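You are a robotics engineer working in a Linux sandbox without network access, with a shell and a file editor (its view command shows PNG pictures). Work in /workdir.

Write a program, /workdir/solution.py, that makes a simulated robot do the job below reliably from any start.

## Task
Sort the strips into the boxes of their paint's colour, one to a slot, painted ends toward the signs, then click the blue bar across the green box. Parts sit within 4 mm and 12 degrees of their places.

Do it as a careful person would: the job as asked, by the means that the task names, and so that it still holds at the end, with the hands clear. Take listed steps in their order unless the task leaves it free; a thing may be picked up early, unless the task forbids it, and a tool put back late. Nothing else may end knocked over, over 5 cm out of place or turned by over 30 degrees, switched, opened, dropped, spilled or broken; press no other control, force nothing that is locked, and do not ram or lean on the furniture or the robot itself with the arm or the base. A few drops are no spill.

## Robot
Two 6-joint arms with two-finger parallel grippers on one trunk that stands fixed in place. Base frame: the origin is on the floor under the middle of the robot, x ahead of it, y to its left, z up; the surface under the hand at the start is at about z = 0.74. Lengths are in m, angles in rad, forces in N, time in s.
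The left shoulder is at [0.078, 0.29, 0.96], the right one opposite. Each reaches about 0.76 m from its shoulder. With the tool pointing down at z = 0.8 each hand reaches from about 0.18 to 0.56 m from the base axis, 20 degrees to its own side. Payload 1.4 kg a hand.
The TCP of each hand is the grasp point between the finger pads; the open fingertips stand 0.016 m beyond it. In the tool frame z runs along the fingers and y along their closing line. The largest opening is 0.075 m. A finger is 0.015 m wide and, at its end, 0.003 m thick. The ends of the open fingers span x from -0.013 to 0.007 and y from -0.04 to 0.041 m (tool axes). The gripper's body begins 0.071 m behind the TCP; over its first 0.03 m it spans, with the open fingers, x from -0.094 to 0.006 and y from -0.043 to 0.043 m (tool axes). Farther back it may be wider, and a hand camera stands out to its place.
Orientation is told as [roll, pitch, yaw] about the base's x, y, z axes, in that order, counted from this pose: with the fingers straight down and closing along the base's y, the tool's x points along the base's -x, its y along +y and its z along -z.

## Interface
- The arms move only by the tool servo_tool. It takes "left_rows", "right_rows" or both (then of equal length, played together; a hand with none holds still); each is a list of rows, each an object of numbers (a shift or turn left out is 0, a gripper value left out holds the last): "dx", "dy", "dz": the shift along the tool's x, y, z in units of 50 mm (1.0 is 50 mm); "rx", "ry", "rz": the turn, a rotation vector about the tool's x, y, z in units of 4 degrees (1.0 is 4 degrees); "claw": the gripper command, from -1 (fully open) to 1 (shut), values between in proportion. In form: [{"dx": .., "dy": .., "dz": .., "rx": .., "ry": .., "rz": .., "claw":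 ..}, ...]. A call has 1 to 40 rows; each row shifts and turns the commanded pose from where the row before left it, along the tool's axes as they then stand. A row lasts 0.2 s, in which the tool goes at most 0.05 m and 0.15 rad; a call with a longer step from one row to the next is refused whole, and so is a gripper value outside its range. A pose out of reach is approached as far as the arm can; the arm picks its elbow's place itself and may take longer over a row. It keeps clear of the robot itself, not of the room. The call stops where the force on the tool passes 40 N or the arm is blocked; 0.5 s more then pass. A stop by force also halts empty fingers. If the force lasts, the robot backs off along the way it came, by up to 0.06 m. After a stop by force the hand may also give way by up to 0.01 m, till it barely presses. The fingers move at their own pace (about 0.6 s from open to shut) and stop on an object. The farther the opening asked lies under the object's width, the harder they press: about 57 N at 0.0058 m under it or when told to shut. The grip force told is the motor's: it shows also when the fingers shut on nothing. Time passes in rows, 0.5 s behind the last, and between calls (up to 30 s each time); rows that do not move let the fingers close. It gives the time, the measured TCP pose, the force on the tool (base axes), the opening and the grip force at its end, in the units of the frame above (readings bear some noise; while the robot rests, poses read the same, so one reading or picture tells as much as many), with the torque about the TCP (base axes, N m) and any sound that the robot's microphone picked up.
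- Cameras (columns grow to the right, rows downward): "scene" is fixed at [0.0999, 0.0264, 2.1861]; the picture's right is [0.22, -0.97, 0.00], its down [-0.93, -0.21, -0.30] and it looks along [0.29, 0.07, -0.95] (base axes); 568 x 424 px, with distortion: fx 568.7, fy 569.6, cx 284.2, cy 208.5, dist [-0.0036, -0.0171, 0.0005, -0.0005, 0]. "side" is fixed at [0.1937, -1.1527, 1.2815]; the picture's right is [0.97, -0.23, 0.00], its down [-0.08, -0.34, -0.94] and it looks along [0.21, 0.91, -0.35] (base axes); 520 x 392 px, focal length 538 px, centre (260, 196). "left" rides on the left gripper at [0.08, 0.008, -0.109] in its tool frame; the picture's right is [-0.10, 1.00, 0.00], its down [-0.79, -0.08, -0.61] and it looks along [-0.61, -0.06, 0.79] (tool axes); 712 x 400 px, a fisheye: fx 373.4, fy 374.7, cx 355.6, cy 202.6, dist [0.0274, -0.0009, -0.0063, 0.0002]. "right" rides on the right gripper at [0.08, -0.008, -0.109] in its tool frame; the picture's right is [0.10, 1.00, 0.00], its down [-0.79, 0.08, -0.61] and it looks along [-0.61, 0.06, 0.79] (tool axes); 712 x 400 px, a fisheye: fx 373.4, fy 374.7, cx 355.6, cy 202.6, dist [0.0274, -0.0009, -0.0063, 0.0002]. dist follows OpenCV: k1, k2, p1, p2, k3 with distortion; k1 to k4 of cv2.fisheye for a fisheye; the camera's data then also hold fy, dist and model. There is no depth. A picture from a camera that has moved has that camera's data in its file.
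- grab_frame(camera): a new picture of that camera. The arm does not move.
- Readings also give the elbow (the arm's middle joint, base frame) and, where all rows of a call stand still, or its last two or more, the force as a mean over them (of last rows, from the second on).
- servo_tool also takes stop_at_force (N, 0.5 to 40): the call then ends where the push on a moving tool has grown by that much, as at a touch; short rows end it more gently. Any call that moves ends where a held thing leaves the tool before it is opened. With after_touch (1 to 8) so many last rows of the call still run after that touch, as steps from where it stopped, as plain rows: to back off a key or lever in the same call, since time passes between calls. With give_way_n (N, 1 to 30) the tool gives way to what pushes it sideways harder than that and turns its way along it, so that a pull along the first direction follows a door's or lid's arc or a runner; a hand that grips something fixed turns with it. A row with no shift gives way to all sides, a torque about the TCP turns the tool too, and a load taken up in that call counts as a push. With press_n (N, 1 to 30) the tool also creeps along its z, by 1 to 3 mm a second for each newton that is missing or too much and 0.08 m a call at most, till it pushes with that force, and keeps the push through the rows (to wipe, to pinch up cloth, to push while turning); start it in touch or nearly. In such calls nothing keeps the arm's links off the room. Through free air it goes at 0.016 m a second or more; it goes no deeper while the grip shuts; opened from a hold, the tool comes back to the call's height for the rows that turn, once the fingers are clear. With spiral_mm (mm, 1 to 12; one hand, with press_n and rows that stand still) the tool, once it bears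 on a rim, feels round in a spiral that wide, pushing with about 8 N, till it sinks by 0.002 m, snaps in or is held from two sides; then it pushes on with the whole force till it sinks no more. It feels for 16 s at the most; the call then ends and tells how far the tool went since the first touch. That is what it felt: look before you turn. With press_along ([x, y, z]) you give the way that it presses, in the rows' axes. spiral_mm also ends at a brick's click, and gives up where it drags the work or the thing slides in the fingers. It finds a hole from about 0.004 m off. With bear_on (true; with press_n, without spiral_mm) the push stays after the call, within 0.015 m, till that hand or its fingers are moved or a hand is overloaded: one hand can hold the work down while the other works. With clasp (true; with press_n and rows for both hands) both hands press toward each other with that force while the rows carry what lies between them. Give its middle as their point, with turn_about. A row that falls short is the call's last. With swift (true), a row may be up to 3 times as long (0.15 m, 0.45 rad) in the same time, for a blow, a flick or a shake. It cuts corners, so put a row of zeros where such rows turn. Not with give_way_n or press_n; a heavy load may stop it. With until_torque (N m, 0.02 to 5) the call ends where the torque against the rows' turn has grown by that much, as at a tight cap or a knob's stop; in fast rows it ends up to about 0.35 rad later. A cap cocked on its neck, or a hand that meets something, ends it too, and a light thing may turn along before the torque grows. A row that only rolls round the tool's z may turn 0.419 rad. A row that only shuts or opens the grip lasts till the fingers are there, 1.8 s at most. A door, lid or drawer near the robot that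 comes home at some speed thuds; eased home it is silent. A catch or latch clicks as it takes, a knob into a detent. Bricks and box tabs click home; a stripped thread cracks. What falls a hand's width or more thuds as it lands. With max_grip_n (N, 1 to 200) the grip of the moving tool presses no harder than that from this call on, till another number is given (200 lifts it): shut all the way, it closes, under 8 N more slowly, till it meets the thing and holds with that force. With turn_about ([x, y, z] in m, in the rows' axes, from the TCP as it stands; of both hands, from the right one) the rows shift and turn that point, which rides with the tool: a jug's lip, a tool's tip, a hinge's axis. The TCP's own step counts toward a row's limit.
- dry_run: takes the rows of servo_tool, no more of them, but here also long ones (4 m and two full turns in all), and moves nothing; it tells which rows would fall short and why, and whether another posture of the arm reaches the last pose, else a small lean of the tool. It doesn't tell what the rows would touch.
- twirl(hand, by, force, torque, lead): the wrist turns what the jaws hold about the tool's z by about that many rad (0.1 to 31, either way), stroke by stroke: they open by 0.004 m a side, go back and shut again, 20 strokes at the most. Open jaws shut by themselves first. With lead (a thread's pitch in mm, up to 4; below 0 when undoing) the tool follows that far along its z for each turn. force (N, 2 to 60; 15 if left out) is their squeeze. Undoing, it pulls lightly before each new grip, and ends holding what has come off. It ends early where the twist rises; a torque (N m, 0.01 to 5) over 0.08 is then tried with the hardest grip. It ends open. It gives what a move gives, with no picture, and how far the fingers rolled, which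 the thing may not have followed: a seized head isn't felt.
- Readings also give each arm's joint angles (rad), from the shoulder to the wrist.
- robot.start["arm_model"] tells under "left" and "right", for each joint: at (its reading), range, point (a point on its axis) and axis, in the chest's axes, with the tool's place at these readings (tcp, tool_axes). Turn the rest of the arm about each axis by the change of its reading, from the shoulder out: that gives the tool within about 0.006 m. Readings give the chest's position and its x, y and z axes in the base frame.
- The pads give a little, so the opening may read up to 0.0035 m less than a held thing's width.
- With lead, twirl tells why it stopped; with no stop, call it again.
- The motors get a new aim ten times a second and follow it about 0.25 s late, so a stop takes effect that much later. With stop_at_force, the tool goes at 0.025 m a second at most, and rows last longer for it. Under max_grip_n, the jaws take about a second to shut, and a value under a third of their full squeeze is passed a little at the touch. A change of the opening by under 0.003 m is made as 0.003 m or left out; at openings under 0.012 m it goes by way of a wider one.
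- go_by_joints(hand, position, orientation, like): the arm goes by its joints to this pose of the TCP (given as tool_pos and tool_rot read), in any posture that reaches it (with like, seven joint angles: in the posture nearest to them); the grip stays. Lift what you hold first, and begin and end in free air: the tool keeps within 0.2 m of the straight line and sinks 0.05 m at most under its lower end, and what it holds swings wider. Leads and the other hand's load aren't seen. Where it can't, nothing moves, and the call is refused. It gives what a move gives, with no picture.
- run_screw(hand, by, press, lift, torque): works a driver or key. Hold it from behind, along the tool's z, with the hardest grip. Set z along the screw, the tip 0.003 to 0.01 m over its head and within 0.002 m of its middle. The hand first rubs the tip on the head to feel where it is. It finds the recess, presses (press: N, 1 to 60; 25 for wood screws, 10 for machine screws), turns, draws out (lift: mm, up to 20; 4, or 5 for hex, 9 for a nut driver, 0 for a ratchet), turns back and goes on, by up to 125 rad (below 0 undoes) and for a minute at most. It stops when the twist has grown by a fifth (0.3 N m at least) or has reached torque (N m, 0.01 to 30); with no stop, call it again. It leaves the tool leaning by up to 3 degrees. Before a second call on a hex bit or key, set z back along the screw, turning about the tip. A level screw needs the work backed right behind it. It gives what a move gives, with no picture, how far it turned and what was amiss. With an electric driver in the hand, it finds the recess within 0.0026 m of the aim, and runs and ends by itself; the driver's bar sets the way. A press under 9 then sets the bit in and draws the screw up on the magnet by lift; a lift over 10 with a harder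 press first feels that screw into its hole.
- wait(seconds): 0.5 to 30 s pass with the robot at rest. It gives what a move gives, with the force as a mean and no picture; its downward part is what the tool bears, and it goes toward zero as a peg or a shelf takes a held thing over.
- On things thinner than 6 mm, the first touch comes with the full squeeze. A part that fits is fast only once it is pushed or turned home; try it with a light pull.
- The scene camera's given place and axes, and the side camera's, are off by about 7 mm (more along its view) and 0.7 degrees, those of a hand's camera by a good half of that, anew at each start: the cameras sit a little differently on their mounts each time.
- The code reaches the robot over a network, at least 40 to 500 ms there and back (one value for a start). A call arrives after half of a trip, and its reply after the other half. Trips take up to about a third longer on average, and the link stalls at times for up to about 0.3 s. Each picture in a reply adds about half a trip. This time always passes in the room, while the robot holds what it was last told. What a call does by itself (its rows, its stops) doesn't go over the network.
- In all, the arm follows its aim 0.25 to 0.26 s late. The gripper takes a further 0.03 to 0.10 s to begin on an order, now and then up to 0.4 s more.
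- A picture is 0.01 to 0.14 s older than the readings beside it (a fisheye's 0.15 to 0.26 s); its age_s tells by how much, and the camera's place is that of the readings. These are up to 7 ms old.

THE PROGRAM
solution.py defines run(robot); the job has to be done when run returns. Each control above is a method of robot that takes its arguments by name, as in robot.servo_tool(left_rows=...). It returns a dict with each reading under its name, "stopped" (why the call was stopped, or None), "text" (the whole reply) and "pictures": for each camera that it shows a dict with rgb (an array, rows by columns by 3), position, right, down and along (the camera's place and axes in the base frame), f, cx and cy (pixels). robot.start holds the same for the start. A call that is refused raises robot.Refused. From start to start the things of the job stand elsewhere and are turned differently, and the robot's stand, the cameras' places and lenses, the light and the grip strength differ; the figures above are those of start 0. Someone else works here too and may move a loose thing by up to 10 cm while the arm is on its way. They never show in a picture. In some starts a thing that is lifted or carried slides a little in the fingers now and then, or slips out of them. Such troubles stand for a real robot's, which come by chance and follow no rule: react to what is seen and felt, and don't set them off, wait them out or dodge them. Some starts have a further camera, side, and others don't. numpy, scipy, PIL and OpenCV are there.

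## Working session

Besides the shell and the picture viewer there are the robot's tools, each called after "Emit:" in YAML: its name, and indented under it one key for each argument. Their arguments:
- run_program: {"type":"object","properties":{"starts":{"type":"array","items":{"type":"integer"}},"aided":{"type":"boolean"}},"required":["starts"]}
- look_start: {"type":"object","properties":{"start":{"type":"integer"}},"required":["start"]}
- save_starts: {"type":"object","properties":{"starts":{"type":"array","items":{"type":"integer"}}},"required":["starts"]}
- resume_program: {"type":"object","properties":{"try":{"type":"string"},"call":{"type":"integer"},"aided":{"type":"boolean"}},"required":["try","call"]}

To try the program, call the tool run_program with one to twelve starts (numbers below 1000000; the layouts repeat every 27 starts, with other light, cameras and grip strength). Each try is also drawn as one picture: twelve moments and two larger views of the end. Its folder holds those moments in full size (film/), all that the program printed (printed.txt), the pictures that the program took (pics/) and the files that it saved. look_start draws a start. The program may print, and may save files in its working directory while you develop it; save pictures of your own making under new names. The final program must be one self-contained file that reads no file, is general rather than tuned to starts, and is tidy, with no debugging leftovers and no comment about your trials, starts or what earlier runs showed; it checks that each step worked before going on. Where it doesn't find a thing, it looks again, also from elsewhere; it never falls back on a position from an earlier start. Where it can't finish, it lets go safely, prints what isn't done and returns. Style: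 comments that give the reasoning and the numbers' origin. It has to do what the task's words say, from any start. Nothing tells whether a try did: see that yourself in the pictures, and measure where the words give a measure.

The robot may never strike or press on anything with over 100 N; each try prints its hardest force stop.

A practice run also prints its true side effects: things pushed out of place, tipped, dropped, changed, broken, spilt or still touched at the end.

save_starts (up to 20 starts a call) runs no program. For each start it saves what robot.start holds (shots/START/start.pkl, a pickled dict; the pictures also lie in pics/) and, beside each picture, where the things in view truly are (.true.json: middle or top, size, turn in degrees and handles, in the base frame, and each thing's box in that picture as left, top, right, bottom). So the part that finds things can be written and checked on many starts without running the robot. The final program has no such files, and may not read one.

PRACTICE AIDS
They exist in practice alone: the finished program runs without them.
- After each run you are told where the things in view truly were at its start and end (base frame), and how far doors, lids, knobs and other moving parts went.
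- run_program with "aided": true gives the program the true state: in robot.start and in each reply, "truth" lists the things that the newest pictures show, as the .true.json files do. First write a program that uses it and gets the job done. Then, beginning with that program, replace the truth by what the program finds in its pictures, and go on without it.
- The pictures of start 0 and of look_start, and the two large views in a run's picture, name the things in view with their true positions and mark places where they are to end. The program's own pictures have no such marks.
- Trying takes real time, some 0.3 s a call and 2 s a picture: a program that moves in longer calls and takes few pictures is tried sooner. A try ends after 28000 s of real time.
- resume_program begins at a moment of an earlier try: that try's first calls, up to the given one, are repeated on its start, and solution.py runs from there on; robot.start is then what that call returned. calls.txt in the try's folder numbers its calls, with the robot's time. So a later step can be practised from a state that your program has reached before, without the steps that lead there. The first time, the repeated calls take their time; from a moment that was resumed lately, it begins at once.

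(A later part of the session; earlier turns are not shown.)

```bash
cd /workdir; cat src/a_geo.py src/b_vision.py src/c_shapes.py
```

```text
"""Sort the strips into their boxes, then click the blue bar across the green box.

The arm's readings are off by millimetres and degrees, and a slot leaves 2 mm of play.  So every
fine move is steered by the hand's own camera: the edges of a known shape (fingers, rack, boxes,
strip, bar) are fitted to the picture, which gives that thing's pose relative to the fingers.

Poses are 4 x 4 matrices in metres.  Shapes are given in millimetres, as measured in hand-camera
pictures.  A strip's and the bar's x runs along them, z is up.
"""
from contextlib import suppress
from copy import copy
from functools import partial
from itertools import product

import cv2
import numpy as np
from scipy.ndimage import gaussian_filter1d
from scipy.optimize import least_squares
from scipy.spatial.transform import Rotation

MM = 0.001
DEG = np.pi / 180
TABLE = 0.74


# ---------------------------------------------------------------------------------- geometry

def pose(rotation=np.eye(3), position=(0, 0, 0)):
    result = np.eye(4)
    result[:3, :3], result[:3, 3] = rotation, position
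    return result


def shift(x=0.0, y=0.0, z=0.0):
    return pose(position=(x, y, z))


def turn(roll=0.0, pitch=0.0, yaw=0.0):
    return pose(Rotation.from_euler("xyz", [roll, pitch, yaw]).as_matrix())


def raised(frame, height):
    return shift(z=height) @ frame


def inverse(frame):
    return pose(frame[:3, :3].T, -frame[:3, :3].T @ frame[:3, 3])


def carry(frame, points):
    return np.asarray(points) @ frame[:3, :3].T + frame[:3, 3]


def from_step(step):
    """A pose from six numbers: a shift and a rotation vector."""
    return pose(Rotation.from_rotvec(step[3:]).as_matrix(), step[:3])


def to_step(frame):
    return np.r_[frame[:3, 3], Rotation.from_matrix(frame[:3, :3]).as_rotvec()]


def heading(frame):
    return np.arctan2(frame[1, 0], frame[0, 0])


def levelled(frame):
    return shift(*frame[:3, 3]) @ turn(yaw=heading(frame))


def between(start, end, length, angle):
    """Poses on the straight way from start (left out) to end, in steps of at most this size."""
    step = to_step(inverse(start) @ end)
    count = int(max(np.linalg.norm(step[:3]) / length, np.linalg.norm(step[3:]) / angle)) + 1
    return [start @ from_step(step * (i + 1) / count) for i in range(count)]


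# ---------------------------------------------------------------------------------- kinematics

DOWN = pose(np.diag([-1.0, 1.0, -1.0]))  # the tool with its fingers straight down
# Link lengths and joint ranges from robot.start["arm_model"].  The joints are counted here as:
# swing, shoulder, elbow (0 is straight), wrist pitch, wrist side and wrist roll.
SHOULDER = np.array([0.06, 0.30, 0.96])
SHOULDER_OUT, UPPER_ARM, FOREARM, WRIST = 0.020, 0.264, 0.2523, 0.0737
WRIST_TO_TCP = np.array([0.0434, 0.0, 0.1665])
# The ranges are cut by 0.04 rad, and the elbow stays bent by 0.2 rad, which costs 3 mm of reach.
LOWEST = np.array([-2.5, -1.49, 0.20, -1.25, -1.49, -2.02])
HIGHEST = np.array([2.5, 2.02, 2.77, 1.73, 1.49, 2.02])


def joints_for(tool, side, least_bend=0.0):
    """The joint angles for a tool pose, or a stack of poses, and the reach to spare."""
    x, y, z = np.moveaxis(tool[..., :3, :], -2, 0)
    wrist = [axis @ [*-WRIST_TO_TCP, 1] - at for axis, at in zip((x, y, z), SHOULDER * [1, side, 1])]
    swing = np.arctan2(wrist[1], wrist[0])
    # The parts of the tool's three axes that point outward, across and up.
    x, y, upward = (np.moveaxis(part, -1, 0) for part in (x, y, z))
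    outward, across = x * np.cos(swing) + y * np.sin(swing), y * np.cos(swing) - x * np.sin(swing)
    pitch = np.arctan2(-outward[2], -upward[2])
    out = np.hypot(wrist[0], wrist[1]) + WRIST * np.sin(pitch) - SHOULDER_OUT
    up = wrist[2] + WRIST * np.cos(pitch)
    span = np.hypot(out, up)
    elbow = np.arccos(np.clip((span ** 2 - UPPER_ARM ** 2 - FOREARM ** 2)
                              / (2 * UPPER_ARM * FOREARM), -1, np.cos(least_bend)))
    shoulder = np.arctan2(out, up) - np.arctan2(FOREARM * np.sin(elbow),
                                                UPPER_ARM + FOREARM * np.cos(elbow))
    behind = upward[2] * outward - outward[2] * upward
    angles = [swing, shoulder, elbow, np.pi + pitch - shoulder - elbow,
              np.arcsin(np.clip(across[2], -1, 1)), np.arctan2(behind[1], behind[0])]
    return np.stack(angles, -1), UPPER_ARM + FOREARM - span


def tool_for(angles, side):
    swing, shoulder, elbow, wrist, lean, roll = angles
    pitch = shoulder + elbow + wrist - np.pi
    links = np.array([UPPER_ARM, FOREARM, -WRIST])
    slopes = [shoulder, shoulder + elbow, pitch]
    return (shift(*SHOULDER * [1, side, 1]) @ turn(yaw=swing)
            @ shift(SHOULDER_OUT + links @ np.sin(slopes), 0, links @ np.cos(slopes))
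            @ turn(lean, pitch) @ turn(yaw=roll) @ DOWN @ shift(*WRIST_TO_TCP))


def tilted(tilt, roll=0.0):
    """The tool with its fingers leaning ahead by tilt, and rolled about the line ahead."""
    return turn(roll=roll) @ turn(pitch=-tilt) @ DOWN


# ---------------------------------------------------------------------------------- pictures

class View:
    """A picture, its lens and the camera's pose."""

    def __init__(self, picture, camera=None):
        self.rgb = picture["rgb"]
        self.image = cv2.GaussianBlur(self.rgb.astype(np.float32), (0, 0), 0.5)
        self.focal = np.array([picture["f"], picture.get("fy", picture["f"])])
        self.centre = np.array([picture["cx"], picture["cy"]])
        self.dist = np.array(picture.get("dist", [0.0] * 5))
        self.fisheye = picture.get("model") == "fisheye"
        if camera is None:
            axes = np.array([picture["right"], picture["down"], picture["along"]]).T
            camera = pose(Rotation.from_matrix(axes).as_matrix(), picture["position"])
        self.camera = camera
        self.blind = np.zeros(self.rgb.shape[:2], bool)  # where the hand itself is in the way
        self.screens = []  # the poses and blocks of other things that may be in the way

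    def project(self, points):
        """Pixels of points in the camera's frame, by OpenCV's lens models."""
        flat, depth, k = points[..., :2], points[..., 2:], self.dist
        if self.fisheye:
            radius = np.linalg.norm(flat, axis=-1, keepdims=True) + 1e-12
            angle = np.arctan2(radius, depth)
            flat = flat / radius * angle * np.polyval([*k[::-1], 1], angle ** 2)
        else:
            flat = flat / np.maximum(depth, 1e-3)
            square = np.minimum((flat ** 2).sum(-1, keepdims=True), 1.5)
            flat = flat * np.polyval([k[4], k[1], k[0], 1], square)
        return flat * self.focal + self.centre

    def pixels(self, frame, points):
        return self.project(carry(inverse(self.camera) @ frame, points))

    def shows(self, frame, points):
        """Which of the points lie in the picture and not behind the hand or a screen."""
        pixels = np.round(self.pixels(frame, points)).astype(int)
        limit = np.array(self.blind.shape[::-1]) - 4
        inside = ((pixels > 3) & (pixels < limit)).all(-1)
        ahead = carry(inverse(self.camera) @ frame, points)[..., 2] > 0.02
        pixels = np.clip(pixels, 0, limit)
        shown = inside & ahead & ~self.blind[pixels[..., 1], pixels[..., 0]]
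        for screen, blocks in self.screens:
            shown &= ~self.hides(screen, blocks, carry(inverse(screen) @ frame, points))
        return shown

    def hides(self, frame, blocks, points):
        """Which points lie behind the blocks (pairs of corners).  Both are given in this frame."""
        points = points[..., None, :]
        sight = (inverse(frame) @ self.camera)[:3, 3] - points + 1e-9
        low, high = (blocks[:, 0] - points) / sight, (blocks[:, 1] - points) / sight
        enter, leave = np.minimum(low, high).max(-1), np.maximum(low, high).min(-1)
        return ((enter < leave) & (leave > 0) & (enter < 1)).any(-1)

    def balanced(self):
        """The image without the colour cast that its greys show."""
        top = self.image.max(2)
        grey = (top - self.image.min(2) < 0.25 * top) & (top > 30) & (top < 200)
        cast = np.median(self.image[grey], 0) if grey.any() else np.ones(3)
        return (self.image * cast.mean() / cast).astype(np.float32)

    def colours(self):
        """Masks of the job's colours."""
        hue, rich, light = cv2.split(cv2.cvtColor(self.balanced() / 255, cv2.COLOR_RGB2HSV))
        hue = (hue + 60) % 360 - 60
        return {name: ((hue > h0) & (hue < h1) & (rich > r0) & (rich <= r1) & (light > 0.07))
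                .astype(np.float32) for name, (h0, h1, r0, r1) in HUES.items()}

    def only_blue(self):
        """This view with all else blacked out, so that the bar's shadow makes no edge."""
        image, view = self.balanced(), copy(self)
        blueness = (image[..., 2] - image[..., :2].max(2)) / (image[..., 2] + 20)
        view.image = image * np.clip((blueness - 0.07) / 0.13, 0, 1)[..., None]
        return view

    def hide_blue(self):
        """Pass over what the bar covers."""
        self.blind |= cv2.dilate(self.only_blue().image.max(2), np.ones((5, 5))) > 10


# Hue (degrees) and saturation of each material, with room for the cameras' differences.
HUES = {"yellow": (38, 68, 0.55, 1), "green": (95, 165, 0.30, 1), "red": (-20, 9, 0.55, 1),
        "brown": (2, 32, 0.22, 0.65), "blue": (205, 245, 0.42, 1)}


def sample(image, pixels):
    """The image's values at a two-dimensional array of pixels."""
    pixels = pixels.astype(np.float32)
    return cv2.remap(image, pixels[..., 0], pixels[..., 1], cv2.INTER_LINEAR)


class Shape:
    """Sample points along a thing's straight edges, and the blocks that can hide them."""

    def __init__(self):
        # A row holds a point, the edge's direction, the side that is lighter, and a weight.
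        self.rows = np.zeros((0, 10))
        self.blocks = np.zeros((0, 2, 3))

    def edge(self, start, end, lighter=(0, 0, 0), weight=1.0, spacing=4.0):
        start, way = np.array(start, float), np.subtract(end, start)
        length = np.linalg.norm(way)
        count = max(1, round(length / spacing))
        parts = 0.5 + ((np.arange(count) + 0.5) / count - 0.5) * max(0.5, 1 - 1.6 / length)
        rest = np.tile([*way / length, *lighter, weight], (count, 1))
        self.rows = np.r_[self.rows, np.c_[(start + parts[:, None] * way) * MM, rest]]

    def face(self, x0, x1, y0, y1, z, sides="xXyY", lighter=1, **style):
        """Edges of a level face, which is lit from above; lighter=-1 if it is a hole in one."""
        for side, start, end, inward in (("x", (x0, y0, z), (x0, y1, z), (lighter, 0, 0)),
                                         ("X", (x1, y0, z), (x1, y1, z), (-lighter, 0, 0)),
                                         ("y", (x0, y0, z), (x1, y0, z), (0, lighter, 0)),
                                         ("Y", (x0, y1, z), (x1, y1, z), (0, -lighter, 0))):
            if side in sides:
                self.edge(start, end, inward, **style)

    def block(self, x0, x1, y0, y1, z0, z1):
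        # Shrunk a little, so that it doesn't hide its own edges.
        corners = np.array([[x0, y0, z0], [x1, y1, z1]]) + [[0.3], [-0.3]]
        self.blocks = np.r_[self.blocks, corners[None] * MM]

    def seen(self, view, frame):
        """The rows that the view can show with the thing at this pose."""
        rows = self.rows[view.shows(frame, self.rows[:, :3])]
        return rows[~view.hides(frame, self.blocks, rows[:, :3])]


class Crossings:
    """The picture's edge strength on short lines across each visible sample point of a shape."""

    def __init__(self, view, shape, frame, reach):
        rows = shape.seen(view, frame)
        if len(rows) < 8:  # too little in view: a weightless stand-in keeps the sums defined
            rows = shape.rows[:8] * np.r_[np.ones(9), 0]
        self.view, self.points, self.weight = view, rows[:, :3], rows[:, 9]
        self.pixels = view.pixels(frame, self.points)
        along = view.pixels(frame, self.points + 1e-4 * rows[:, 3:6]) - self.pixels
        along /= np.linalg.norm(along, axis=1, keepdims=True) + 1e-12
        self.normal = along[:, ::-1] * [-1, 1]
        lighter = np.sign(self.across(frame, self.points + 1e-4 * rows[:, 6:9]))
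        steps = np.arange(-reach - 1, reach + 1.01, 0.5)
        line = self.pixels[:, None] + steps[:, None] * self.normal[:, None]
        colour = sum(sample(view.image, line + k * along[:, None]) for k in (-1.2, 0, 1.2)) / 3
        light, white = colour.max(2), colour.min(2)
        slope = np.linalg.norm(colour[:, 4:] - colour[:, :-4], axis=2) / 2
        # Bare metal counts as lighter than paint if it is clearly whiter.
        wrong_way = (((light[:, 4:] - light[:, :-4]) * lighter[:, None] < 0)
                     & ((white[:, 4:] - white[:, :-4]) * lighter[:, None] < 12))
        self.steps = steps[2:-2]
        self.slope = np.where(wrong_way, 0.25, 1) * slope / (light.mean(1, keepdims=True) + 30)
        middle = self.slope[:, 1:-1]
        is_peak = (middle >= self.slope[:, :-2]) & (middle > self.slope[:, 2:])
        self.peaks = np.pad(middle * is_peak, ((0, 0), (1, 1)))

    def across(self, frame, points):
        return ((self.view.pixels(frame, points) - self.pixels) * self.normal).sum(1)

    def gains(self, frame):
        """How far each point moves across its edge for a small step of the thing."""
        now = self.across(frame, self.points)
        gain = np.stack([(self.across(frame, self.points + 1e-5 * axis) - now) / 1e-5
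                         for axis in np.eye(3)], 1)
        return np.c_[gain, np.cross(self.points, gain)]

    def nearest(self):
        """For each point the offset of the best edge near it, and how much to trust that."""
        nearness = np.exp(-(self.steps / self.steps[-1]) ** 2)
        k = np.argmax(np.sqrt(self.peaks) * nearness, 1).clip(1, len(self.steps) - 2)
        i = np.arange(len(k))
        before, at, after = (self.slope[i, k + j] for j in (-1, 0, 1))
        fraction = np.clip((before - after) / np.minimum(before - 2 * at + after, -1e-9), -1, 1)
        return self.steps[k] + fraction / 4, self.weight * clearness(self.peaks[i, k])

    def share(self, within=1.0):
        """The share of the points that have an edge within so many pixels."""
        offset, trust = self.nearest()
        return trust[abs(offset) < within].sum() / (self.weight.sum() + 1e-9)


def clearness(slope):
    """0 for the slope that grain gives, 1 for a plain edge."""
    return np.clip((slope - 0.015) / 0.05, 0, 1)


def spread(position, angle):
    """Six doubts from one or three in mm and one or three in degrees."""
    return np.r_[np.ones(3) * position * MM, np.ones(3) * angle * DEG]


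def fit(view, shape, guess, doubt):
    """The thing's pose near a guess, and the share of its edges that are found there.

    doubt holds how far the guess may be off, along and about the thing's axes.  Many poses within
    it climb toward the picture's edges; the best one is then refined by least squares.
    """
    reach = 30
    cut = Crossings(view, shape, guess, reach)
    gains, stiffness = cut.gains(guess), np.diag(1 / doubt ** 2)
    pull = gains @ np.linalg.inv(gains.T * cut.weight @ gains + stiffness)
    steps = np.random.default_rng(0).normal(size=(150, 6)) * doubt
    steps[0] = 0

    def at(table):
        columns = np.round(2 * (steps @ gains.T + reach)).astype(int).clip(0, 4 * reach)
        return table[np.arange(len(gains)), columns] * cut.weight

    for blur in (3, 2, 1.2):
        smeared = gaussian_filter1d(clearness(cut.peaks), 2 * blur, axis=1, mode="constant")
        merit = np.log(5 * blur * smeared + 0.25)
        uphill = np.gradient(merit, 0.5, axis=1) * blur ** 2
        for _ in range(8):
            steps = steps + 2 * at(uphill) @ pull
    best = np.argmax(at(merit).sum(1) - ((steps / doubt) ** 2).sum(1) / 2)
    return refine(view, shape, guess @ from_step(steps[best]), guess, doubt)


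def refine(view, shape, frame, guess, doubt, reaches=(5, 3, 2, 2)):
    stiffness = np.diag(0.3 / doubt ** 2)  # an edge is good to about half a pixel
    for reach in reaches:
        cut = Crossings(view, shape, frame, reach)
        offset, trust = cut.nearest()
        for _ in range(3):
            miss, gains = cut.across(frame, cut.points) - offset, cut.gains(frame)
            weighted = gains.T * trust / (1 + (4 * miss / reach) ** 2)
            strain = stiffness @ to_step(inverse(guess) @ frame)
            frame = frame @ from_step(-np.linalg.solve(weighted @ gains + stiffness,
                                                       weighted @ miss + strain))
    return frame, Crossings(view, shape, frame, 2).share()


def search(view, shape, guess):
    """As fit, for a guess that is centimetres and degrees off: sweeps the shape over 100 pixels."""
    image = cv2.GaussianBlur(view.image, (0, 0), 1.4)
    dx, dy = cv2.Sobel(image, -1, 1, 0) / 8, cv2.Sobel(image, -1, 0, 1) / 8
    edges = np.stack([np.linalg.norm(dx * np.cos(a) + dy * np.sin(a), axis=2)
                      for a in np.arange(8) * np.pi / 8]) / (image.max(2) + 30)
    edges = np.minimum(edges, 0.06)
    edges -= 0.7 * edges.mean(0)
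    cut = Crossings(view, shape, guess, 1)
    points, normal = carry(inverse(view.camera) @ guess, cut.points[::3]), cut.normal[::3]
    way = np.round(np.arctan2(normal[:, 1], normal[:, 0]) * 8 / np.pi).astype(int) % 8
    sweep = np.mgrid[-50:51:2.5, -50:51:2.5].reshape(2, -1).T / view.focal[0]
    found = []
    for twist in (-0.06, -0.03, 0, 0.03, 0.06):
        turns = Rotation.from_rotvec(np.c_[sweep, np.full(len(sweep), twist)]).as_matrix()
        pixels = view.project(points @ turns.transpose(0, 2, 1)).round().astype(int)
        pixels = pixels.clip(0, np.array(view.blind.shape[::-1]) - 1)
        best = np.argmax(edges[way, pixels[..., 1], pixels[..., 0]] @ cut.weight[::3])
        turned = view.camera @ pose(turns[best]) @ inverse(view.camera) @ guess
        found.append(fit(view, shape, turned, spread(7, 1.5)))
    return best_in_row(view, shape, best_of(found), (-2, -1, 1, 2))


def best_of(results):
    return max(results, key=lambda result: result[1])


def best_in_row(view, shape, result, slots=(-1, 1)):
    """Combs repeat with every slot, so a fit has to beat its neighbours."""
    return best_of([result] + [fit(view, shape, result[0] @ shift(y=count * PITCH * MM),
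                                   spread(3, 1)) for count in slots])


def spot(view, patches, height, yaws, area):
    """Find a level pattern of coloured patches: its pose, good to a centimetre, and its score.

    A patch is (colour, half length, y from, y to); the 20 mm around it count against it.
    """
    cell = 3 * MM
    x, y = np.mgrid[area[0]:area[1]:cell, area[2]:area[3]:cell]
    ground = np.stack([x, y, np.full_like(x, TABLE + height * MM)], -1)
    pixels, shown = view.pixels(np.eye(4), ground), view.shows(np.eye(4), ground)
    colours = view.colours()
    maps = [sample(colours[patch[0]], pixels) * shown for patch in patches]
    size = max(np.hypot(length, max(-y0, y1)) for _, length, y0, y1 in patches) // 3 + 10
    u, v = np.mgrid[-size:size + 1, -size:size + 1] * 3
    best = (None, -np.inf)
    for yaw in yaws:
        along, aside = u * np.cos(yaw) + v * np.sin(yaw), v * np.cos(yaw) - u * np.sin(yaw)
        score = 0
        for ground_map, (_, length, y0, y1) in zip(maps, patches):
            outside = np.maximum.reduce([abs(along) - length, y0 - aside, aside - y1]) / 3
            patch, around = np.clip(0.5 - outside, 0, 1), np.clip(7 - outside, 0, 1)
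            kernel = (2 * patch - around) / patch.sum() / len(patches)
            score = score + cv2.filter2D(ground_map, -1, kernel, borderType=cv2.BORDER_CONSTANT)
        peak = np.unravel_index(np.argmax(score), score.shape)
        if score[peak] > best[1]:
            best = (shift(x[peak], y[peak], TABLE) @ turn(yaw=yaw), score[peak])
    return best


# ---------------------------------------------------------------------------------- the things

HALF_STRIP, STRIP_HEIGHT, BORDER = 86, 12, 41  # the paint begins at the border
PITCH, COMB = 22, 56  # from slot to slot, and from the middle to each of the two combs
RACK_SLOTS = (3.5 - np.arange(8)) * PITCH
RACK_SEAT = 26  # height of a strip's middle in a rack
BOXES = {"yellow": (163, 4), "green": (0, 8), "red": (-163, 4)}  # y of the middle, slots
BOX_SLOTS = {colour: y + ((count - 1) / 2 - np.arange(count)) * PITCH
             for colour, (y, count) in BOXES.items()}
BOX_FOOT = 5.5  # the boxes' frame lies this far above the table, in their mounting plate
BOX_SEAT, RIM, NOTCH, SIGN = 21, 35, 27.3, 60
BOX_PATCHES = [(colour, 90, y - 11 * count - 10, y + 11 * count + 10)
               for colour, (y, count) in BOXES.items()]
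RACK_PATCHES = [("brown", 80, -90, 90)]
HALF_BAR, BAR_SIDE, BEAM = 102.2, 11, 8  # the beam's half length, width and height
BAR_MIDDLE, BAR_SEAT = 16, 36.3  # height of the beam's middle on its legs, and in the notches
BAR_ENDS = np.array([[-HALF_BAR, 0, 0], [HALF_BAR, 0, 0]]) * MM
BAR_PATCHES = [("blue", 102, -14, 14)]  # its top and one side
# What the hand has to keep clear of, as blocks between two corners.  The signs count as thick, or
# they would slip through between the balls that stand for the hand.
BOX_BULK = np.array([[(-104, -221, -99), (104, 221, 2)], [(-91, -218, -99), (91, 218, RIM)]]
                    + [[(70, y - 43, -99), (93, y + 43, SIGN)] for y, _ in BOXES.values()]) * MM
RACK_BULK = np.array([[(-95, -93, -99), (60, 93, 9)], [(-87, -92, -99), (87, 92, 32)]]) * MM
BODY_BULK = np.array([[(-200, -500, 0), (175, 500, 860)]]) * MM  # as dry_run tells it

# Corners of the finger at +y, counted from its inner face: the tip's edge, the inner face's back
# and front edges, the outer outline, and points that close its shadow in the picture.
FINGER = np.array([[5.6, 0, 16.5], [6.0, 2.1, 16.6], [-6.1, -0.4, 12.7], [-42.6, 1.6, -29.6],
                   [7.0, -0.3, 9.0], [7.8, 3.4, -57.9], [7.2, 3.0, 13.2], [7.4, 7.5, -12.7],
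                   [7.6, 25.0, -55.0], [7.8, 24.8, -64.1], [7, 25, -90], [7, 0, -90],
                   [-50, 0, -60], [-2, 0, 17]])
TIP = FINGER[0] * MM  # the lowest corner of a finger that leans ahead
# Balls (x, y, z, radius) that enclose that finger, and the gripper's rail, the wrist and the
# camera.  Measured in side-camera pictures.
FINGER_BALLS = np.array([(4, 0, 13, 3), (3, 0.5, 2, 5), (2, 1.5, -10, 6), (1, 3.5, -20, 7),
                         (0, 7, -31, 8), (0, 12, -42, 8), (0, 16, -55, 9), (-20, 3.5, -20, 7),
                         (-18, 9, -36, 8), (-35, 9, -35, 8), (-22, 16, -55, 9), (-45, 16, -55, 9),
                         (-65, 17, -62, 10), (-85, 17, -62, 10)]) * MM
BODY_BALLS = np.array([(x, y, -78, 9) for x in (0, -22, -44, -65, -86) for y in (-35, 35)]
                      + [(-43, 0, -120, 30), (45, 0, -118, 12), (88, 0, -120, 22)]) * MM


def hand_balls(tool, opening=35 * MM):
    """The centres and radii of the hand's balls, for a tool pose or a stack of them."""
    finger = FINGER_BALLS + [0, opening / 2, 0, 0]
    balls = np.r_[finger, finger * [1, -1, 1, 1], BODY_BALLS]
    return balls[:, :3] @ np.swapaxes(tool[..., :3, :3], -1, -2) + tool[..., None, :3, 3], balls[:, 3]


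def clearance(frame, bulk, points):
    """How far each point lies outside a thing's blocks."""
    points = carry(inverse(frame), points)[..., None, :]
    outside = np.maximum(bulk[:, 0] - points, points - bulk[:, 1])
    return (np.linalg.norm(outside.clip(0), axis=-1) + outside.max(-1).clip(None, 0)).min(-1)


def finger_corners(opening):
    return [(FINGER + [0, opening / MM / 2, 0]) * [1, side, 1] for side in (1, -1)]


def finger_shape(opening):
    shape = Shape()
    for corner in finger_corners(opening):
        for start, end, weight, spacing in ((0, 1, 3, 0.5), (2, 3, 1, 2), (4, 5, 0.3, 2),
                                            (6, 7, 1, 1), (7, 8, 1, 1), (8, 9, 0.5, 1)):
            shape.edge(corner[start], corner[end], weight=weight, spacing=spacing)
    return shape


def finger_shadow(view, tool, opening):
    """The pixels that the fingers and the gripper's rail cover."""
    mask = np.zeros(view.blind.shape, np.uint8)
    for corners in finger_corners(opening):
        pixels = view.pixels(tool, corners * MM).round().astype(np.int32)
        for part in ([0, 1, 2, 3, 4, 5, 6, 7, 13], [3, 5, 7, 8, 9, 10, 11, 12]):
            cv2.fillConvexPoly(mask, cv2.convexHull(pixels[part]), 1)
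    mask[int(view.pixels(tool, [7 * MM, 0, -60 * MM])[1]):] = 1
    return cv2.dilate(mask, np.ones((7, 7))) > 0


def add_combs(shape, slots, y0, y1, foot, top, mouth):
    for x in (-COMB, COMB):
        shape.block(x - 4, x + 4, y0, y1, 0, top - 4)
        shape.edge((x - 4, y0, foot), (x - 4, y1, foot), (-1, 0, 0), weight=0.4)
        for start, end in zip(np.r_[slots + mouth, y0], np.r_[y1, slots - mouth]):
            shape.face(x - 4, x + 4, start, end, top, "xX")
            shape.face(x - 4, x + 4, start, end, top, "yY", spacing=3)


def add_strip(shape, y, z):
    """A strip on edge.  Only its top shows well: the sides mirror what is around them."""
    top = z + STRIP_HEIGHT / 2
    shape.face(-HALF_STRIP, HALF_STRIP, y - 1.1, y + 1.1, top, "yY")
    shape.block(-HALF_STRIP, HALF_STRIP, y - 1.1, y + 1.1, top - STRIP_HEIGHT, top)


def strip_shape(ends=False):
    """One strip; if asked, with its ends and the border of its paint, which lies toward +x."""
    shape = Shape()
    add_strip(shape, 0, 0)
    if ends:
        shape.face(-HALF_STRIP, HALF_STRIP, -1.1, 1.1, 6, "xX", weight=3, spacing=0.5)
        shape.edge((BORDER, -1.1, 6), (BORDER, 1.1, 6), weight=3, spacing=0.5)
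    return shape


def near_end(view, strip, within=4.5):
    """How far along the strip its bare end shows from where it should, and how plainly.

    The end face mirrors its surroundings, but the top is always whiter than it.  The face's lower
    edge lies 7 mm away in the picture; only on the dark table may the search reach that far.
    """
    offsets = np.arange(-within, within, 0.1)
    points = np.stack(np.broadcast_arrays(offsets - HALF_STRIP, [[-0.4], [0], [0.4]], 6), -1)
    white = sample(view.image, view.pixels(strip, points * MM)).mean(0).min(1)
    rise = gaussian_filter1d(np.log(white + 30), 3, order=1) * 10
    return offsets[np.argmax(rise)] * MM, rise.max()


def bar_shape():
    """The ends weigh most: they alone tell where it lies lengthwise."""
    shape = Shape()
    for z, sides, weight, spacing in ((BEAM, "xX", 1, 1.5), (BEAM, "yY", 0.3, 4),
                                      (-BEAM, "yY", 0.15, 4), (-BAR_MIDDLE, "xX", 0.5, 2)):
        shape.face(-HALF_BAR, HALF_BAR, -BAR_SIDE, BAR_SIDE, z, sides, 0, weight=weight,
                   spacing=spacing)
    shape.block(-HALF_BAR, HALF_BAR, -BAR_SIDE, BAR_SIDE, -BEAM, BEAM)
    for x in (-HALF_BAR, HALF_BAR):
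        shape.block(*sorted((x, x * 0.97)), -BAR_SIDE, BAR_SIDE, -BAR_MIDDLE, BEAM)
        for y in (-BAR_SIDE, BAR_SIDE):
            shape.edge((x, y, -BAR_MIDDLE), (x, y, BEAM), weight=0.5, spacing=3)
    return shape


def rack_shape(filled):
    shape = Shape()
    shape.face(-94.7, 60, -92.2, 92.2, 8.6, "xyY", lighter=0)
    add_combs(shape, RACK_SLOTS, -91, 91, 8.6, 29.3, 3.45)
    for y in filled:
        add_strip(shape, y, RACK_SEAT)
    return shape


def paint_seen(view, rack):
    """For each slot, colour and end (far, near): how many points of that paint show."""
    colours = view.colours()
    points = np.array([[[(end * x, y, RACK_SEAT + 6) for x in range(48, 82, 3)]
                        for end in (1, -1)] for y in RACK_SLOTS]).reshape(16, -1, 3) * MM
    pixels, shown = view.pixels(rack, points), view.shows(rack, points)
    return np.stack([(sample(colours[colour], pixels) * shown).sum(1).reshape(8, 2)
                     for colour in BOXES], 1)


def paint_named(votes):
    """A slot's colour, and whether its painted end points ahead."""
    colour, end = np.unravel_index(np.argmax(votes), votes.shape)
    return list(BOXES)[colour], end == 0


def boxes_shape(filled=()):
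    shape = Shape()
    inner, outer = 88, 90.4
    for colour, (y, count) in BOXES.items():
        near, far = 11 * count + 7, 11 * count + 10.2
        shape.face(-outer, outer, y - far, y + far, RIM, "xX")
        shape.face(-inner, inner, y - near, y + near, RIM, "xX", lighter=-1)
        walls = [(-inner, inner, RIM)]
        if colour == "green":
            walls = [(-inner, -12, RIM), (-10.5, 10.5, NOTCH), (12, inner, RIM)]
        for x0, x1, top in walls:
            for y0, y1 in ((y - far, y - near), (y + near, y + far)):
                shape.face(x0, x1, y0, y1, top, "yY")
                shape.block(x0, x1, y0, y1, 0, top)
        for x0, x1, top in ((-outer, -inner, RIM), (inner, outer, RIM), (-outer, outer, 4.4)):
            shape.block(x0, x1, y - far, y + far, 0, top)
        shape.face(-outer, outer, y - far, y + far, 2, lighter=0, weight=0.5)
        shape.face(-inner, inner, y - near, y + near, 4.4, weight=0.3)
        add_combs(shape, BOX_SLOTS[colour], y - near, y + near, 4.4, 24, 3.15)
        sign = [(outer, y + side * 42.25, z) for side, z in ((1, RIM), (1, SIGN), (-1, SIGN),
                                                             (-1, RIM))]
        for start, end in zip(sign, sign[1:]):
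            shape.edge(start, end, weight=0.3)
        shape.block(outer, outer + 2, y - 42.25, y + 42.25, RIM, SIGN)
    shape.face(-104, 104, -220.8, 220.8, 2, weight=0.5)
    for y in filled:
        add_strip(shape, y, BOX_SEAT)
    return shape
```

```bash
cd /workdir; cat src/d_arm.py src/e_job.py
```

```text
# ---------------------------------------------------------------------------------- the arms

# In rad, to either side: how far a link trails its motor's reading (the gears' play), and how far
# the aim has to lead before the link follows (that play and the friction's dead band).
PLAY = np.array([2.4, 1.4, 0.9, 1.1, 1.3, 0.7]) / 1000
LEAD = PLAY + np.array([1.2, 4.5, 4.0, 8.0, 8.5, 8.5]) / 1000
WIDE_OPEN = 75 * MM
CLEAR = TABLE + 78 * MM  # 12 mm above the signs


class Trouble(Exception):
    """A step did not work out."""


class Moved(Trouble):
    """A thing is not where it was last seen."""


class Dropped(Trouble):
    """The hand has lost what it held."""


class Arm:
    """One arm and its camera.  Poses given to it and by it are true ones, not readings."""

    def __init__(self, robot, name):
        self.robot, self.name = robot, name
        self.side = 1 if name == "left" else -1
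        self.offsets = np.zeros(6)  # true joint angles less the read ones
        self.droop = np.zeros(6)  # how far the joints rest short of their aim, friction apart
        self.lead = np.zeros(6)
        self.angles = np.zeros(6)
        self.snaps = 0  # how many it has heard
        self.read(robot.start)
        self.aim = self.reading
        self.mount = inverse(self.reading) @ View(robot.start["pictures"][name]).camera
        self.held = None  # the pose of what it holds, in the tool's frame

    def listen(self, reply):
        self.snaps += any(sound in str(reply.get("heard")) for sound in ("snap", "click"))
        return reply

    def read(self, reply):
        self.reply = reply
        self.reading = (shift(*reply[self.name + "_tool_pos"])
                        @ turn(*reply[self.name + "_tool_rot"]) @ DOWN)
        motors = joints_for(self.reading, self.side)[0]
        self.angles = np.clip(self.angles, motors - PLAY, motors + PLAY)
        self.opening = reply[self.name + "_opening"]
        self.force = np.array(reply[self.name + "_force"])

    @property
    def tool(self):
        return tool_for(self.angles + self.offsets, self.side)

    def angles_for(self, tool):
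        return joints_for(tool, self.side, LOWEST[2] + self.offsets[2] + 0.01)[0] - self.offsets

    def ease(self, tool):
        """How far the pose lies within the joints' ranges, in rad; 1 mm of reach counts 0.01."""
        angles, spare = joints_for(tool, self.side)
        angles = angles - self.offsets
        return np.minimum(10 * (spare - 8 * MM), np.minimum(angles - LOWEST, HIGHEST - angles).min(-1))

    def facing(self, frame):
        """A level pose at this one's place, with its x pointing away from the shoulder."""
        x, y = frame[:2, 3] - SHOULDER[:2] * [1, self.side]
        return shift(*frame[:3, 3]) @ turn(yaw=np.arctan2(y, x))

    def look(self):
        picture = self.listen(self.robot.grab_frame(camera=self.name))["pictures"][self.name]
        view = View(picture, self.tool @ self.mount)
        view.blind = finger_shadow(view, self.tool, self.opening)
        return view

    def find_mount(self, view):
        """The camera sits a little askew on the hand: the open fingers in its picture tell how."""
        view.blind[:] = False
        fingers, share = fit(view, finger_shape(self.opening), self.tool, spread(4, 0.4))
        note('mount', self.name, share, to_step(inverse(self.tool) @ fingers) * 1000)
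        if share < 0.7:
            return False
        self.mount = inverse(fingers) @ view.camera
        view.camera = self.tool @ self.mount
        view.blind = finger_shadow(view, self.tool, self.opening)
        return True

    def play(self, aims, opening=None, **options):
        """Send a run of joint aims, and check that the robot went through with them."""
        rows, last = [], self.aim
        for angles in aims:
            # Kept within the ranges, so that the robot's aim stays the one reckoned here.
            aim = tool_for(np.clip(angles, LOWEST, HIGHEST), self.side)
            for goal in between(last, aim, 0.048, 0.14):
                step = to_step(inverse(last) @ goal) / np.repeat([0.05, 4 * DEG], 3)
                rows.append(dict(zip(("dx", "dy", "dz", "rx", "ry", "rz"), step.tolist())))
                last = goal
        if opening is not None:
            rows[0]["claw"] = float(1 - 2 * opening / WIDE_OPEN)
        self.aim = last
        for first in range(0, len(rows), 40):
            reply = self.robot.servo_tool(**{self.name + "_rows": rows[first:first + 40]},
                                          **options)
            self.read(self.listen(reply))
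            stopped = reply["stopped"] or "out of reach" in reply["text"]
            if stopped:
                self.aim, self.lead, self.droop = self.reading, np.zeros(6), np.zeros(6)
            # Shut on a strip the fingers read 1 mm, on nothing 0.
            if self.held is not None and self.opening < 0.5 * MM:
                self.held = None
                raise Dropped(f"the {self.name} hand is empty")
            if stopped:
                raise Trouble(f"the {self.name} arm was stopped")

    def follow(self, path, opening=None, rest=2, free=True):
        """Go through these poses, one a row, with the aim leading by the friction."""
        aims, angles = [], self.angles
        for tool in path:
            wanted = np.clip(self.angles_for(tool), LOWEST, HIGHEST)
            self.lead = np.clip(self.lead + 4 * (wanted - angles), -LEAD, LEAD)
            angles = wanted
            aims.append(angles + self.lead + self.droop)
        self.play(aims + aims[-1:] * rest, opening)
        if free and rest:
            self.droop = np.clip(self.droop + 0.35 * (angles - self.angles), -0.03, 0.03)

    def move(self, *tools, speed=0.2, before=(), **options):
        """Go straight to each pose in turn, at this speed in m/s."""
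        path = [self.tool, *before]
        for goal in tools:
            # The arm follows 0.25 s late: a row's pause lets it reach each corner.
            path += between(path[-1], goal, speed / 5, min(0.12, 0.8 * speed)) + [goal]
        self.follow(path[1:-1], **options)

    def lowest(self, tool):
        """The height of the lowest point of the hand and of what it holds."""
        centres, radii = hand_balls(tool)
        low = (centres[:, 2] - radii).min()
        if self.held is None:
            return low
        return min(low, carry(tool @ self.held, BAR_ENDS)[:, 2].min() - BAR_MIDDLE * MM)

    def travel(self, goal, **options):
        """A long way.  It is made joint by joint, so that the wrist turns the way round that its
        range allows.  That tilts the hand, so each pose is raised to keep clear of the signs."""
        def clear(tool):
            return raised(tool, max(0, CLEAR - self.lowest(tool)))

        start, end = clear(self.tool), clear(goal)
        first, last = self.angles_for(start), self.angles_for(end)
        count = int(max(*abs(last - first) / 0.1, np.linalg.norm((end - start)[:3, 3]) / 0.035)) + 1
        way = [clear(tool_for(angles + self.offsets, self.side))
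               for angles in np.linspace(first, last, count + 1)]
        self.move(goal, before=between(self.tool, start, 0.03, 0.1) + way + way[-1:], **options)

    def press(self, force, depth=14 * MM, way=(0, 0, -1), step=1.5 * MM):
        """Push the aim on in small steps until the hand is borne with this force, or a snap
        sounds.  Says whether one of them came."""
        start, snaps = self.tool, self.snaps
        for gone in np.arange(step, depth, step):
            goal = shift(*np.multiply(way, gone)) @ start
            self.follow([goal], rest=1, free=False)
            note('press', (goal[2, 3] - self.tool[2, 3]) * 1000, self.tool[:3, 3] * 1000, self.force)
            if self.force[2] > force or self.snaps > snaps:
                return True
        return False

    def relax(self):
        """Stop pushing: aim at where the arm is."""
        self.lead = np.zeros(6)
        self.play([self.angles + self.droop] * 2)

    def grip(self, opening, rest=2):
        rows = 4 if abs(opening - self.opening) > 20 * MM else rest
        self.play([joints_for(self.aim, self.side)[0]] * rows, opening)

    def rise(self, speed=0.2):
        """Go straight up, clear of the signs."""
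        if self.lowest(self.tool) < CLEAR - 5 * MM:
            self.move(raised(self.tool, CLEAR - self.lowest(self.tool)), speed=speed, rest=0)

    def miss(self, goal, points, frame=np.eye(4)):
        """How far points of the tool lie from where they would at goal, along the frame's axes."""
        return (carry(self.tool, points) - carry(goal, points)) @ frame[:3, :3]

    def settle(self, goal, points, within, frame=np.eye(4)):
        """Move until the points are this near their goals.  Stick and slip take a few tries."""
        for _ in range(6):
            if (abs(self.miss(goal, points, frame)) <= within).all():
                break
            self.move(goal, speed=0.04, rest=1)


# ---------------------------------------------------------------------------------- the table

LEAST_TILT = 20 * DEG  # from here on the camera sees both combs
MOST_TILT = 39 * DEG  # the camera then hangs 20 mm above the fingertips
HALF_TURN = turn(yaw=np.pi)
COMBS = np.array([[-COMB, 0, 0], [COMB, 0, 0]]) * MM


def hold(back, depth, tilt, roll=0.0):
    """The tool in a long thing's frame: the fingertips are so far before and below its middle."""
    return turn(roll) @ shift(-back, 0, -depth) @ tilted(tilt) @ shift(*-TIP)


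def withdrawn(thing, grip, by):
    """The tool drawn back from its grip, across the thing and along the fingers' faces."""
    way = np.cross([1, 0, 0], grip[:3, 1])
    return thing @ shift(*by * way * np.sign(way[2])) @ grip


class Table:
    """What stands where, and the moves that strips and bar have in common."""

    def __init__(self, robot):
        self.robot = robot
        self.arms = [Arm(robot, "left"), Arm(robot, "right")]
        self.working = None
        self.sightings = []  # (arm, joint angles, pose seen from the tool, whether of the boxes)
        self.boxes = {}  # the boxes' pose as each arm last saw it
        self.rack = {}  # the pose of each arm's rack
        self.waiting = {}  # for each arm: y of a rack slot -> (colour, painted end points ahead)
        self.placed = {}  # y of a box slot -> colour

    def park(self, arm):
        arm.rise()
        arm.travel(shift(0.25, 0.46 * arm.side, 0.98) @ tilted(0), opening=WIDE_OPEN, rest=1)

    def use(self, arm):
        """One arm works at a time, the other waits at its side."""
        if self.working not in (None, arm):
            self.park(self.working)
        self.working = arm

    def back_off(self):
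        """After a step that went wrong: straight up, slowly."""
        if self.working is not None:
            with suppress(Trouble):
                self.working.rise(speed=0.06)

    # ------------------------------------------------------------------------------ finding

    def overviews(self, arm):
        """Pictures of the table: from the scene camera, then from the hand held high."""
        self.use(None)
        view = View(self.robot.grab_frame(camera="scene")["pictures"]["scene"])
        if self.sightings:
            # Its given pose is off by 20 mm on the table; the known boxes mend that to 4 mm.
            boxes = self.boxes[self.sightings[-1][0]]
            seen, share = fit(view, boxes_shape(), boxes, spread([20, 20, 12], [0.01, 0.01, 0.7]))
            note('scene', share, to_step(inverse(boxes) @ seen) * 1000)
            if share > 0.6:
                view.camera = boxes @ inverse(seen) @ view.camera
        yield view
        self.use(arm)
        for x, y, yaw in ((0.38, 0.25, 0.2), (0.38, 0.15, -0.4), (0.46, 0.3, 0.0)):
            arm.travel(shift(x, y * arm.side, 1.02) @ turn(yaw=yaw * arm.side) @ tilted(0.45))
            yield arm.look()

    def look_from(self, arm, frame, back, aside, height, yaw=0.0):
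        """Look at a thing from this place in its frame, or the nearest one in reach."""
        self.use(arm)
        for nearer, tilt in product(np.arange(0, 0.4, 0.01), (20, 25, 30, 35)):
            tool = (frame @ shift(0, aside, height) @ turn(yaw=yaw) @ shift(-back - nearer)
                    @ tilted(tilt * DEG))
            if arm.ease(tool) > 0.12:
                arm.rise()
                arm.travel(tool, opening=WIDE_OPEN)
                return arm.look()
        raise Trouble("a thing lies out of sight")

    def survey(self):
        for arm in self.arms:
            self.park(arm)
        for arm in self.arms[::-1]:
            self.find_boxes(arm)
            self.find_rack(arm)
        colours = [colour for rack in self.waiting.values() for colour, _ in rack.values()]
        if any(colours.count(colour) > count for colour, (_, count) in BOXES.items()):
            raise Trouble("there are more strips of one colour than slots")

    def find_boxes(self, arm):
        for overview in self.overviews(arm):
            boxes, score = spot(overview, BOX_PATCHES, 25, np.arange(-12, 13, 3) * DEG, (0.2, 0.9, -0.5, 0.5))
            boxes = self.boxes[arm] = raised(boxes, BOX_FOOT * MM)
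            note('boxes', boxes[:2, 3] * 1000, score)
            if score < 0.15:
                continue
            # The dark fingers show best against the boxes.
            view = self.look_from(arm, boxes, 0.07, 0.02 * arm.side, 0.11, -0.5 * arm.side)
            if not arm.find_mount(view):
                continue
            first, first_share = search(view, boxes_shape(), boxes)
            sighting = (arm, arm.angles, inverse(arm.tool) @ first, True)
            second, share = search(self.look_from(arm, boxes, 0.06, 0.15 * arm.side, 0.09), boxes_shape(), first)
            note('boxes seen', first_share, share)
            if min(first_share, share) > 0.7:
                self.sightings += [sighting, (arm, arm.angles, inverse(arm.tool) @ second, True)]
                return self.calibrate()
        raise Trouble("the boxes are not found")

    def find_rack(self, arm):
        """Find the rack on the arm's side and, the first time, read its strips' paint."""
        shape = rack_shape(self.waiting.get(arm, RACK_SLOTS))
        area = (0.2, 0.8, *sorted([self.boxes[arm][1, 3] + 0.1 * arm.side, 0.8 * arm.side]))
        for overview in self.overviews(arm):
            rack, score = spot(overview, RACK_PATCHES, 15, np.arange(-45, 45, 3) * DEG, area)
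            rack = rack @ shift(15 * MM)  # the brown base reaches farther back than ahead
            note('rack', rack[:2, 3] * 1000, heading(rack) / DEG, score)
            if score < 0.1:
                continue
            sightings, paint = [], 0
            for aside, height in ((0, 0.14), (-0.022, 0.10), (0.022, 0.10), (0, 0.10)):
                view = self.look_from(arm, rack, 0.05, aside, height)
                rack, share = search(view, shape, rack)
                note('rack seen', share)
                # A fit that is one slot off finds up to 0.85 of the edges.
                if share > 0.88:
                    sightings.append((arm, arm.angles, inverse(arm.tool) @ rack, False))
                    paint = paint + paint_seen(view, rack)
            if len(sightings) < 2:
                continue
            if arm not in self.waiting:
                second, first = np.sort(paint.reshape(8, 6))[:, -2:].T
                note(first, second)
                if (first < 3 * second + 4).any():
                    continue
                self.waiting[arm] = {y: paint_named(votes) for y, votes in zip(RACK_SLOTS, paint)}
                note(''.join(c[0].upper() if a else c[0] for c, a in self.waiting[arm].values()))
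            self.sightings += sightings
            return self.calibrate()
        raise Trouble(f"the {arm.name} rack is not found")

    def calibrate(self):
        """Find the joint offsets with which the boxes keep one place and all things lie level."""
        boxes = next(iter(self.boxes.values()))
        boxes = shift(*boxes[:2, 3], TABLE + BOX_FOOT * MM) @ turn(yaw=heading(boxes))

        def misses(values):
            fixed = boxes @ shift(*values[12:14]) @ turn(yaw=values[14])
            parts = [values[:12] / 0.04, values[12:] / 0.02]
            for arm, angles, relative, is_boxes in self.sightings:
                offsets = values[:12].reshape(2, 6)[self.arms.index(arm)]
                seen = tool_for(angles + offsets, arm.side) @ relative
                if is_boxes:
                    parts.append(to_step(inverse(fixed) @ seen) / spread(1.5, 0.25))
                else:
                    parts.append([(seen[2, 3] - TABLE) / MM, *seen[:2, 2] / (0.25 * DEG)])
            return np.concatenate(parts)

        result = least_squares(misses, np.zeros(15), loss="soft_l1")
        note('joints', result.x * 1000, np.sqrt(np.mean(result.fun ** 2)))
        for arm, offsets in zip(self.arms, result.x[:12].reshape(2, 6)):
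            arm.offsets = offsets
        for arm, angles, relative, is_boxes in self.sightings:
            seen = tool_for(angles + arm.offsets, arm.side) @ relative
            (self.boxes if is_boxes else self.rack)[arm] = seen

    def see_boxes(self, arm, view):
        """A right fit finds 0.8 of the edges or more, a wrong one under 0.45."""
        for doubt in (spread(4, 0.8), spread(8, 1.5)):
            boxes, share = fit(view, boxes_shape(self.placed), self.boxes[arm], doubt)
            note('boxes', share, to_step(inverse(self.boxes[arm]) @ boxes) * 1000)
            if share > 0.6:
                self.boxes[arm] = boxes
                return boxes
        raise Trouble("the boxes are not seen")

    # ------------------------------------------------------------------------------ handling

    def room(self, arm, points):
        """How far each point lies from the boxes, the racks and the robot's body."""
        things = [(self.boxes[arm], BOX_BULK), (np.eye(4), BODY_BULK),
                  *((rack, RACK_BULK) for rack in self.rack.values())]
        return np.min([clearance(frame, bulk, points) for frame, bulk in things], 0)

    def hand_room(self, arm, tool, opening=35 * MM):
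        """The hand's clearance; only the fingers may come near the table."""
        centres, radii = hand_balls(tool, opening)
        over_table = (centres[..., 2] - radii - TABLE)[..., -len(BODY_BALLS):]
        return np.minimum((self.room(arm, centres) - radii).min(-1), over_table.min(-1))

    def reach_for(self, arm, thing, grip, see, opening, hover):
        """Bring the open fingers round a thing, after lining them up just above it.

        see(view, guess) finds the thing's pose.  Returns that pose and the last view.
        """
        self.use(arm)
        arm.rise()
        arm.travel(raised(withdrawn(thing, grip, hover), 20 * MM), opening=opening, rest=0)
        for height, slack in ((hover, [8, 2.5, 8]), (0, [3, 1.3, 2])):
            for _ in range(4):
                goal = withdrawn(thing, grip, height)
                if arm.ease(goal) < -0.045:
                    raise Moved("a thing lies out of reach")
                arm.move(goal, speed=0.05)
                view = arm.look()
                thing = see(view, thing)
                along = thing @ turn(roll=np.arcsin(grip[2, 1]))
                miss = abs(arm.miss(withdrawn(thing, grip, height), [TIP, TIP - [0.04, 0, 0]], along))
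                note('at', height * 1000, miss.ravel() * 1000)
                if (miss < np.multiply(slack, MM)).all():
                    break
            else:
                if miss[:, 1].max() > 4 * MM:
                    raise Trouble("the fingers do not line up")
        return thing, view

    def free_place(self, arm, taker, grip, height):
        """A pose on the bare table before the boxes where arm can put down what it holds, and
        taker can take it with this grip."""
        line = np.linspace([-0.1, 0, 0], [0.1, 0, 0], 9)
        boxes, best = self.boxes[arm], (None, 0)
        for x, y, yaw in product(np.arange(-0.26, -0.13, 0.02), np.arange(-0.3, 0.31, 0.03),
                                 np.arange(0, 360, 15) * DEG):
            place = shift(boxes[0, 3] + x, boxes[1, 3] + y, TABLE + height) @ turn(yaw=yaw)
            points = carry(place, line)
            # The table reaches 0.33 m before the boxes' middle.  1 mm of room counts as 0.012 rad.
            room = min(*self.room(arm, points), *(points[:, 0] - boxes[0, 3] + 0.34))
            merit = 12 * (room - 0.025)
            for mover, tool in ((arm, place @ inverse(arm.held)), (taker, place @ grip)):
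                if merit > best[1]:
                    merit = min(merit, mover.ease(tool), mover.ease(raised(tool, 0.08)),
                                20 * (self.hand_room(arm, tool) - 0.008))
            if merit > best[1]:
                best = (place, merit)
        if best[0] is None:
            raise Trouble("there is no free place on the table")
        note('free place', best[0][:2, 3] * 1000, heading(best[0]) / DEG, best[1])
        return best[0]

    def put_down(self, arm, place):
        """Set what the arm holds on the table, and say where it stands."""
        tool, width = place @ inverse(arm.held), arm.opening
        arm.travel(raised(tool, 25 * MM), rest=0)
        arm.move(raised(tool, 4 * MM), speed=0.05, rest=1)
        if not arm.press(10, 24 * MM):  # this also swings a slanting thing flat
            raise Trouble("the table is not felt")
        arm.relax()
        stands, grip = arm.tool @ arm.held, inverse(arm.held)
        note('stands', to_step(inverse(place) @ stands) * 1000, arm.force)
        arm.held = None
        # Fingers that are 2 mm away on each side keep a wobbling strip from tipping over.
        arm.grip(width + 5 * MM)
        arm.grip(max(24 * MM, width + 10 * MM))
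        arm.move(withdrawn(stands, grip, 25 * MM), speed=0.05, rest=0)
        return raised(levelled(stands), place[2, 3] - stands[2, 3])
```

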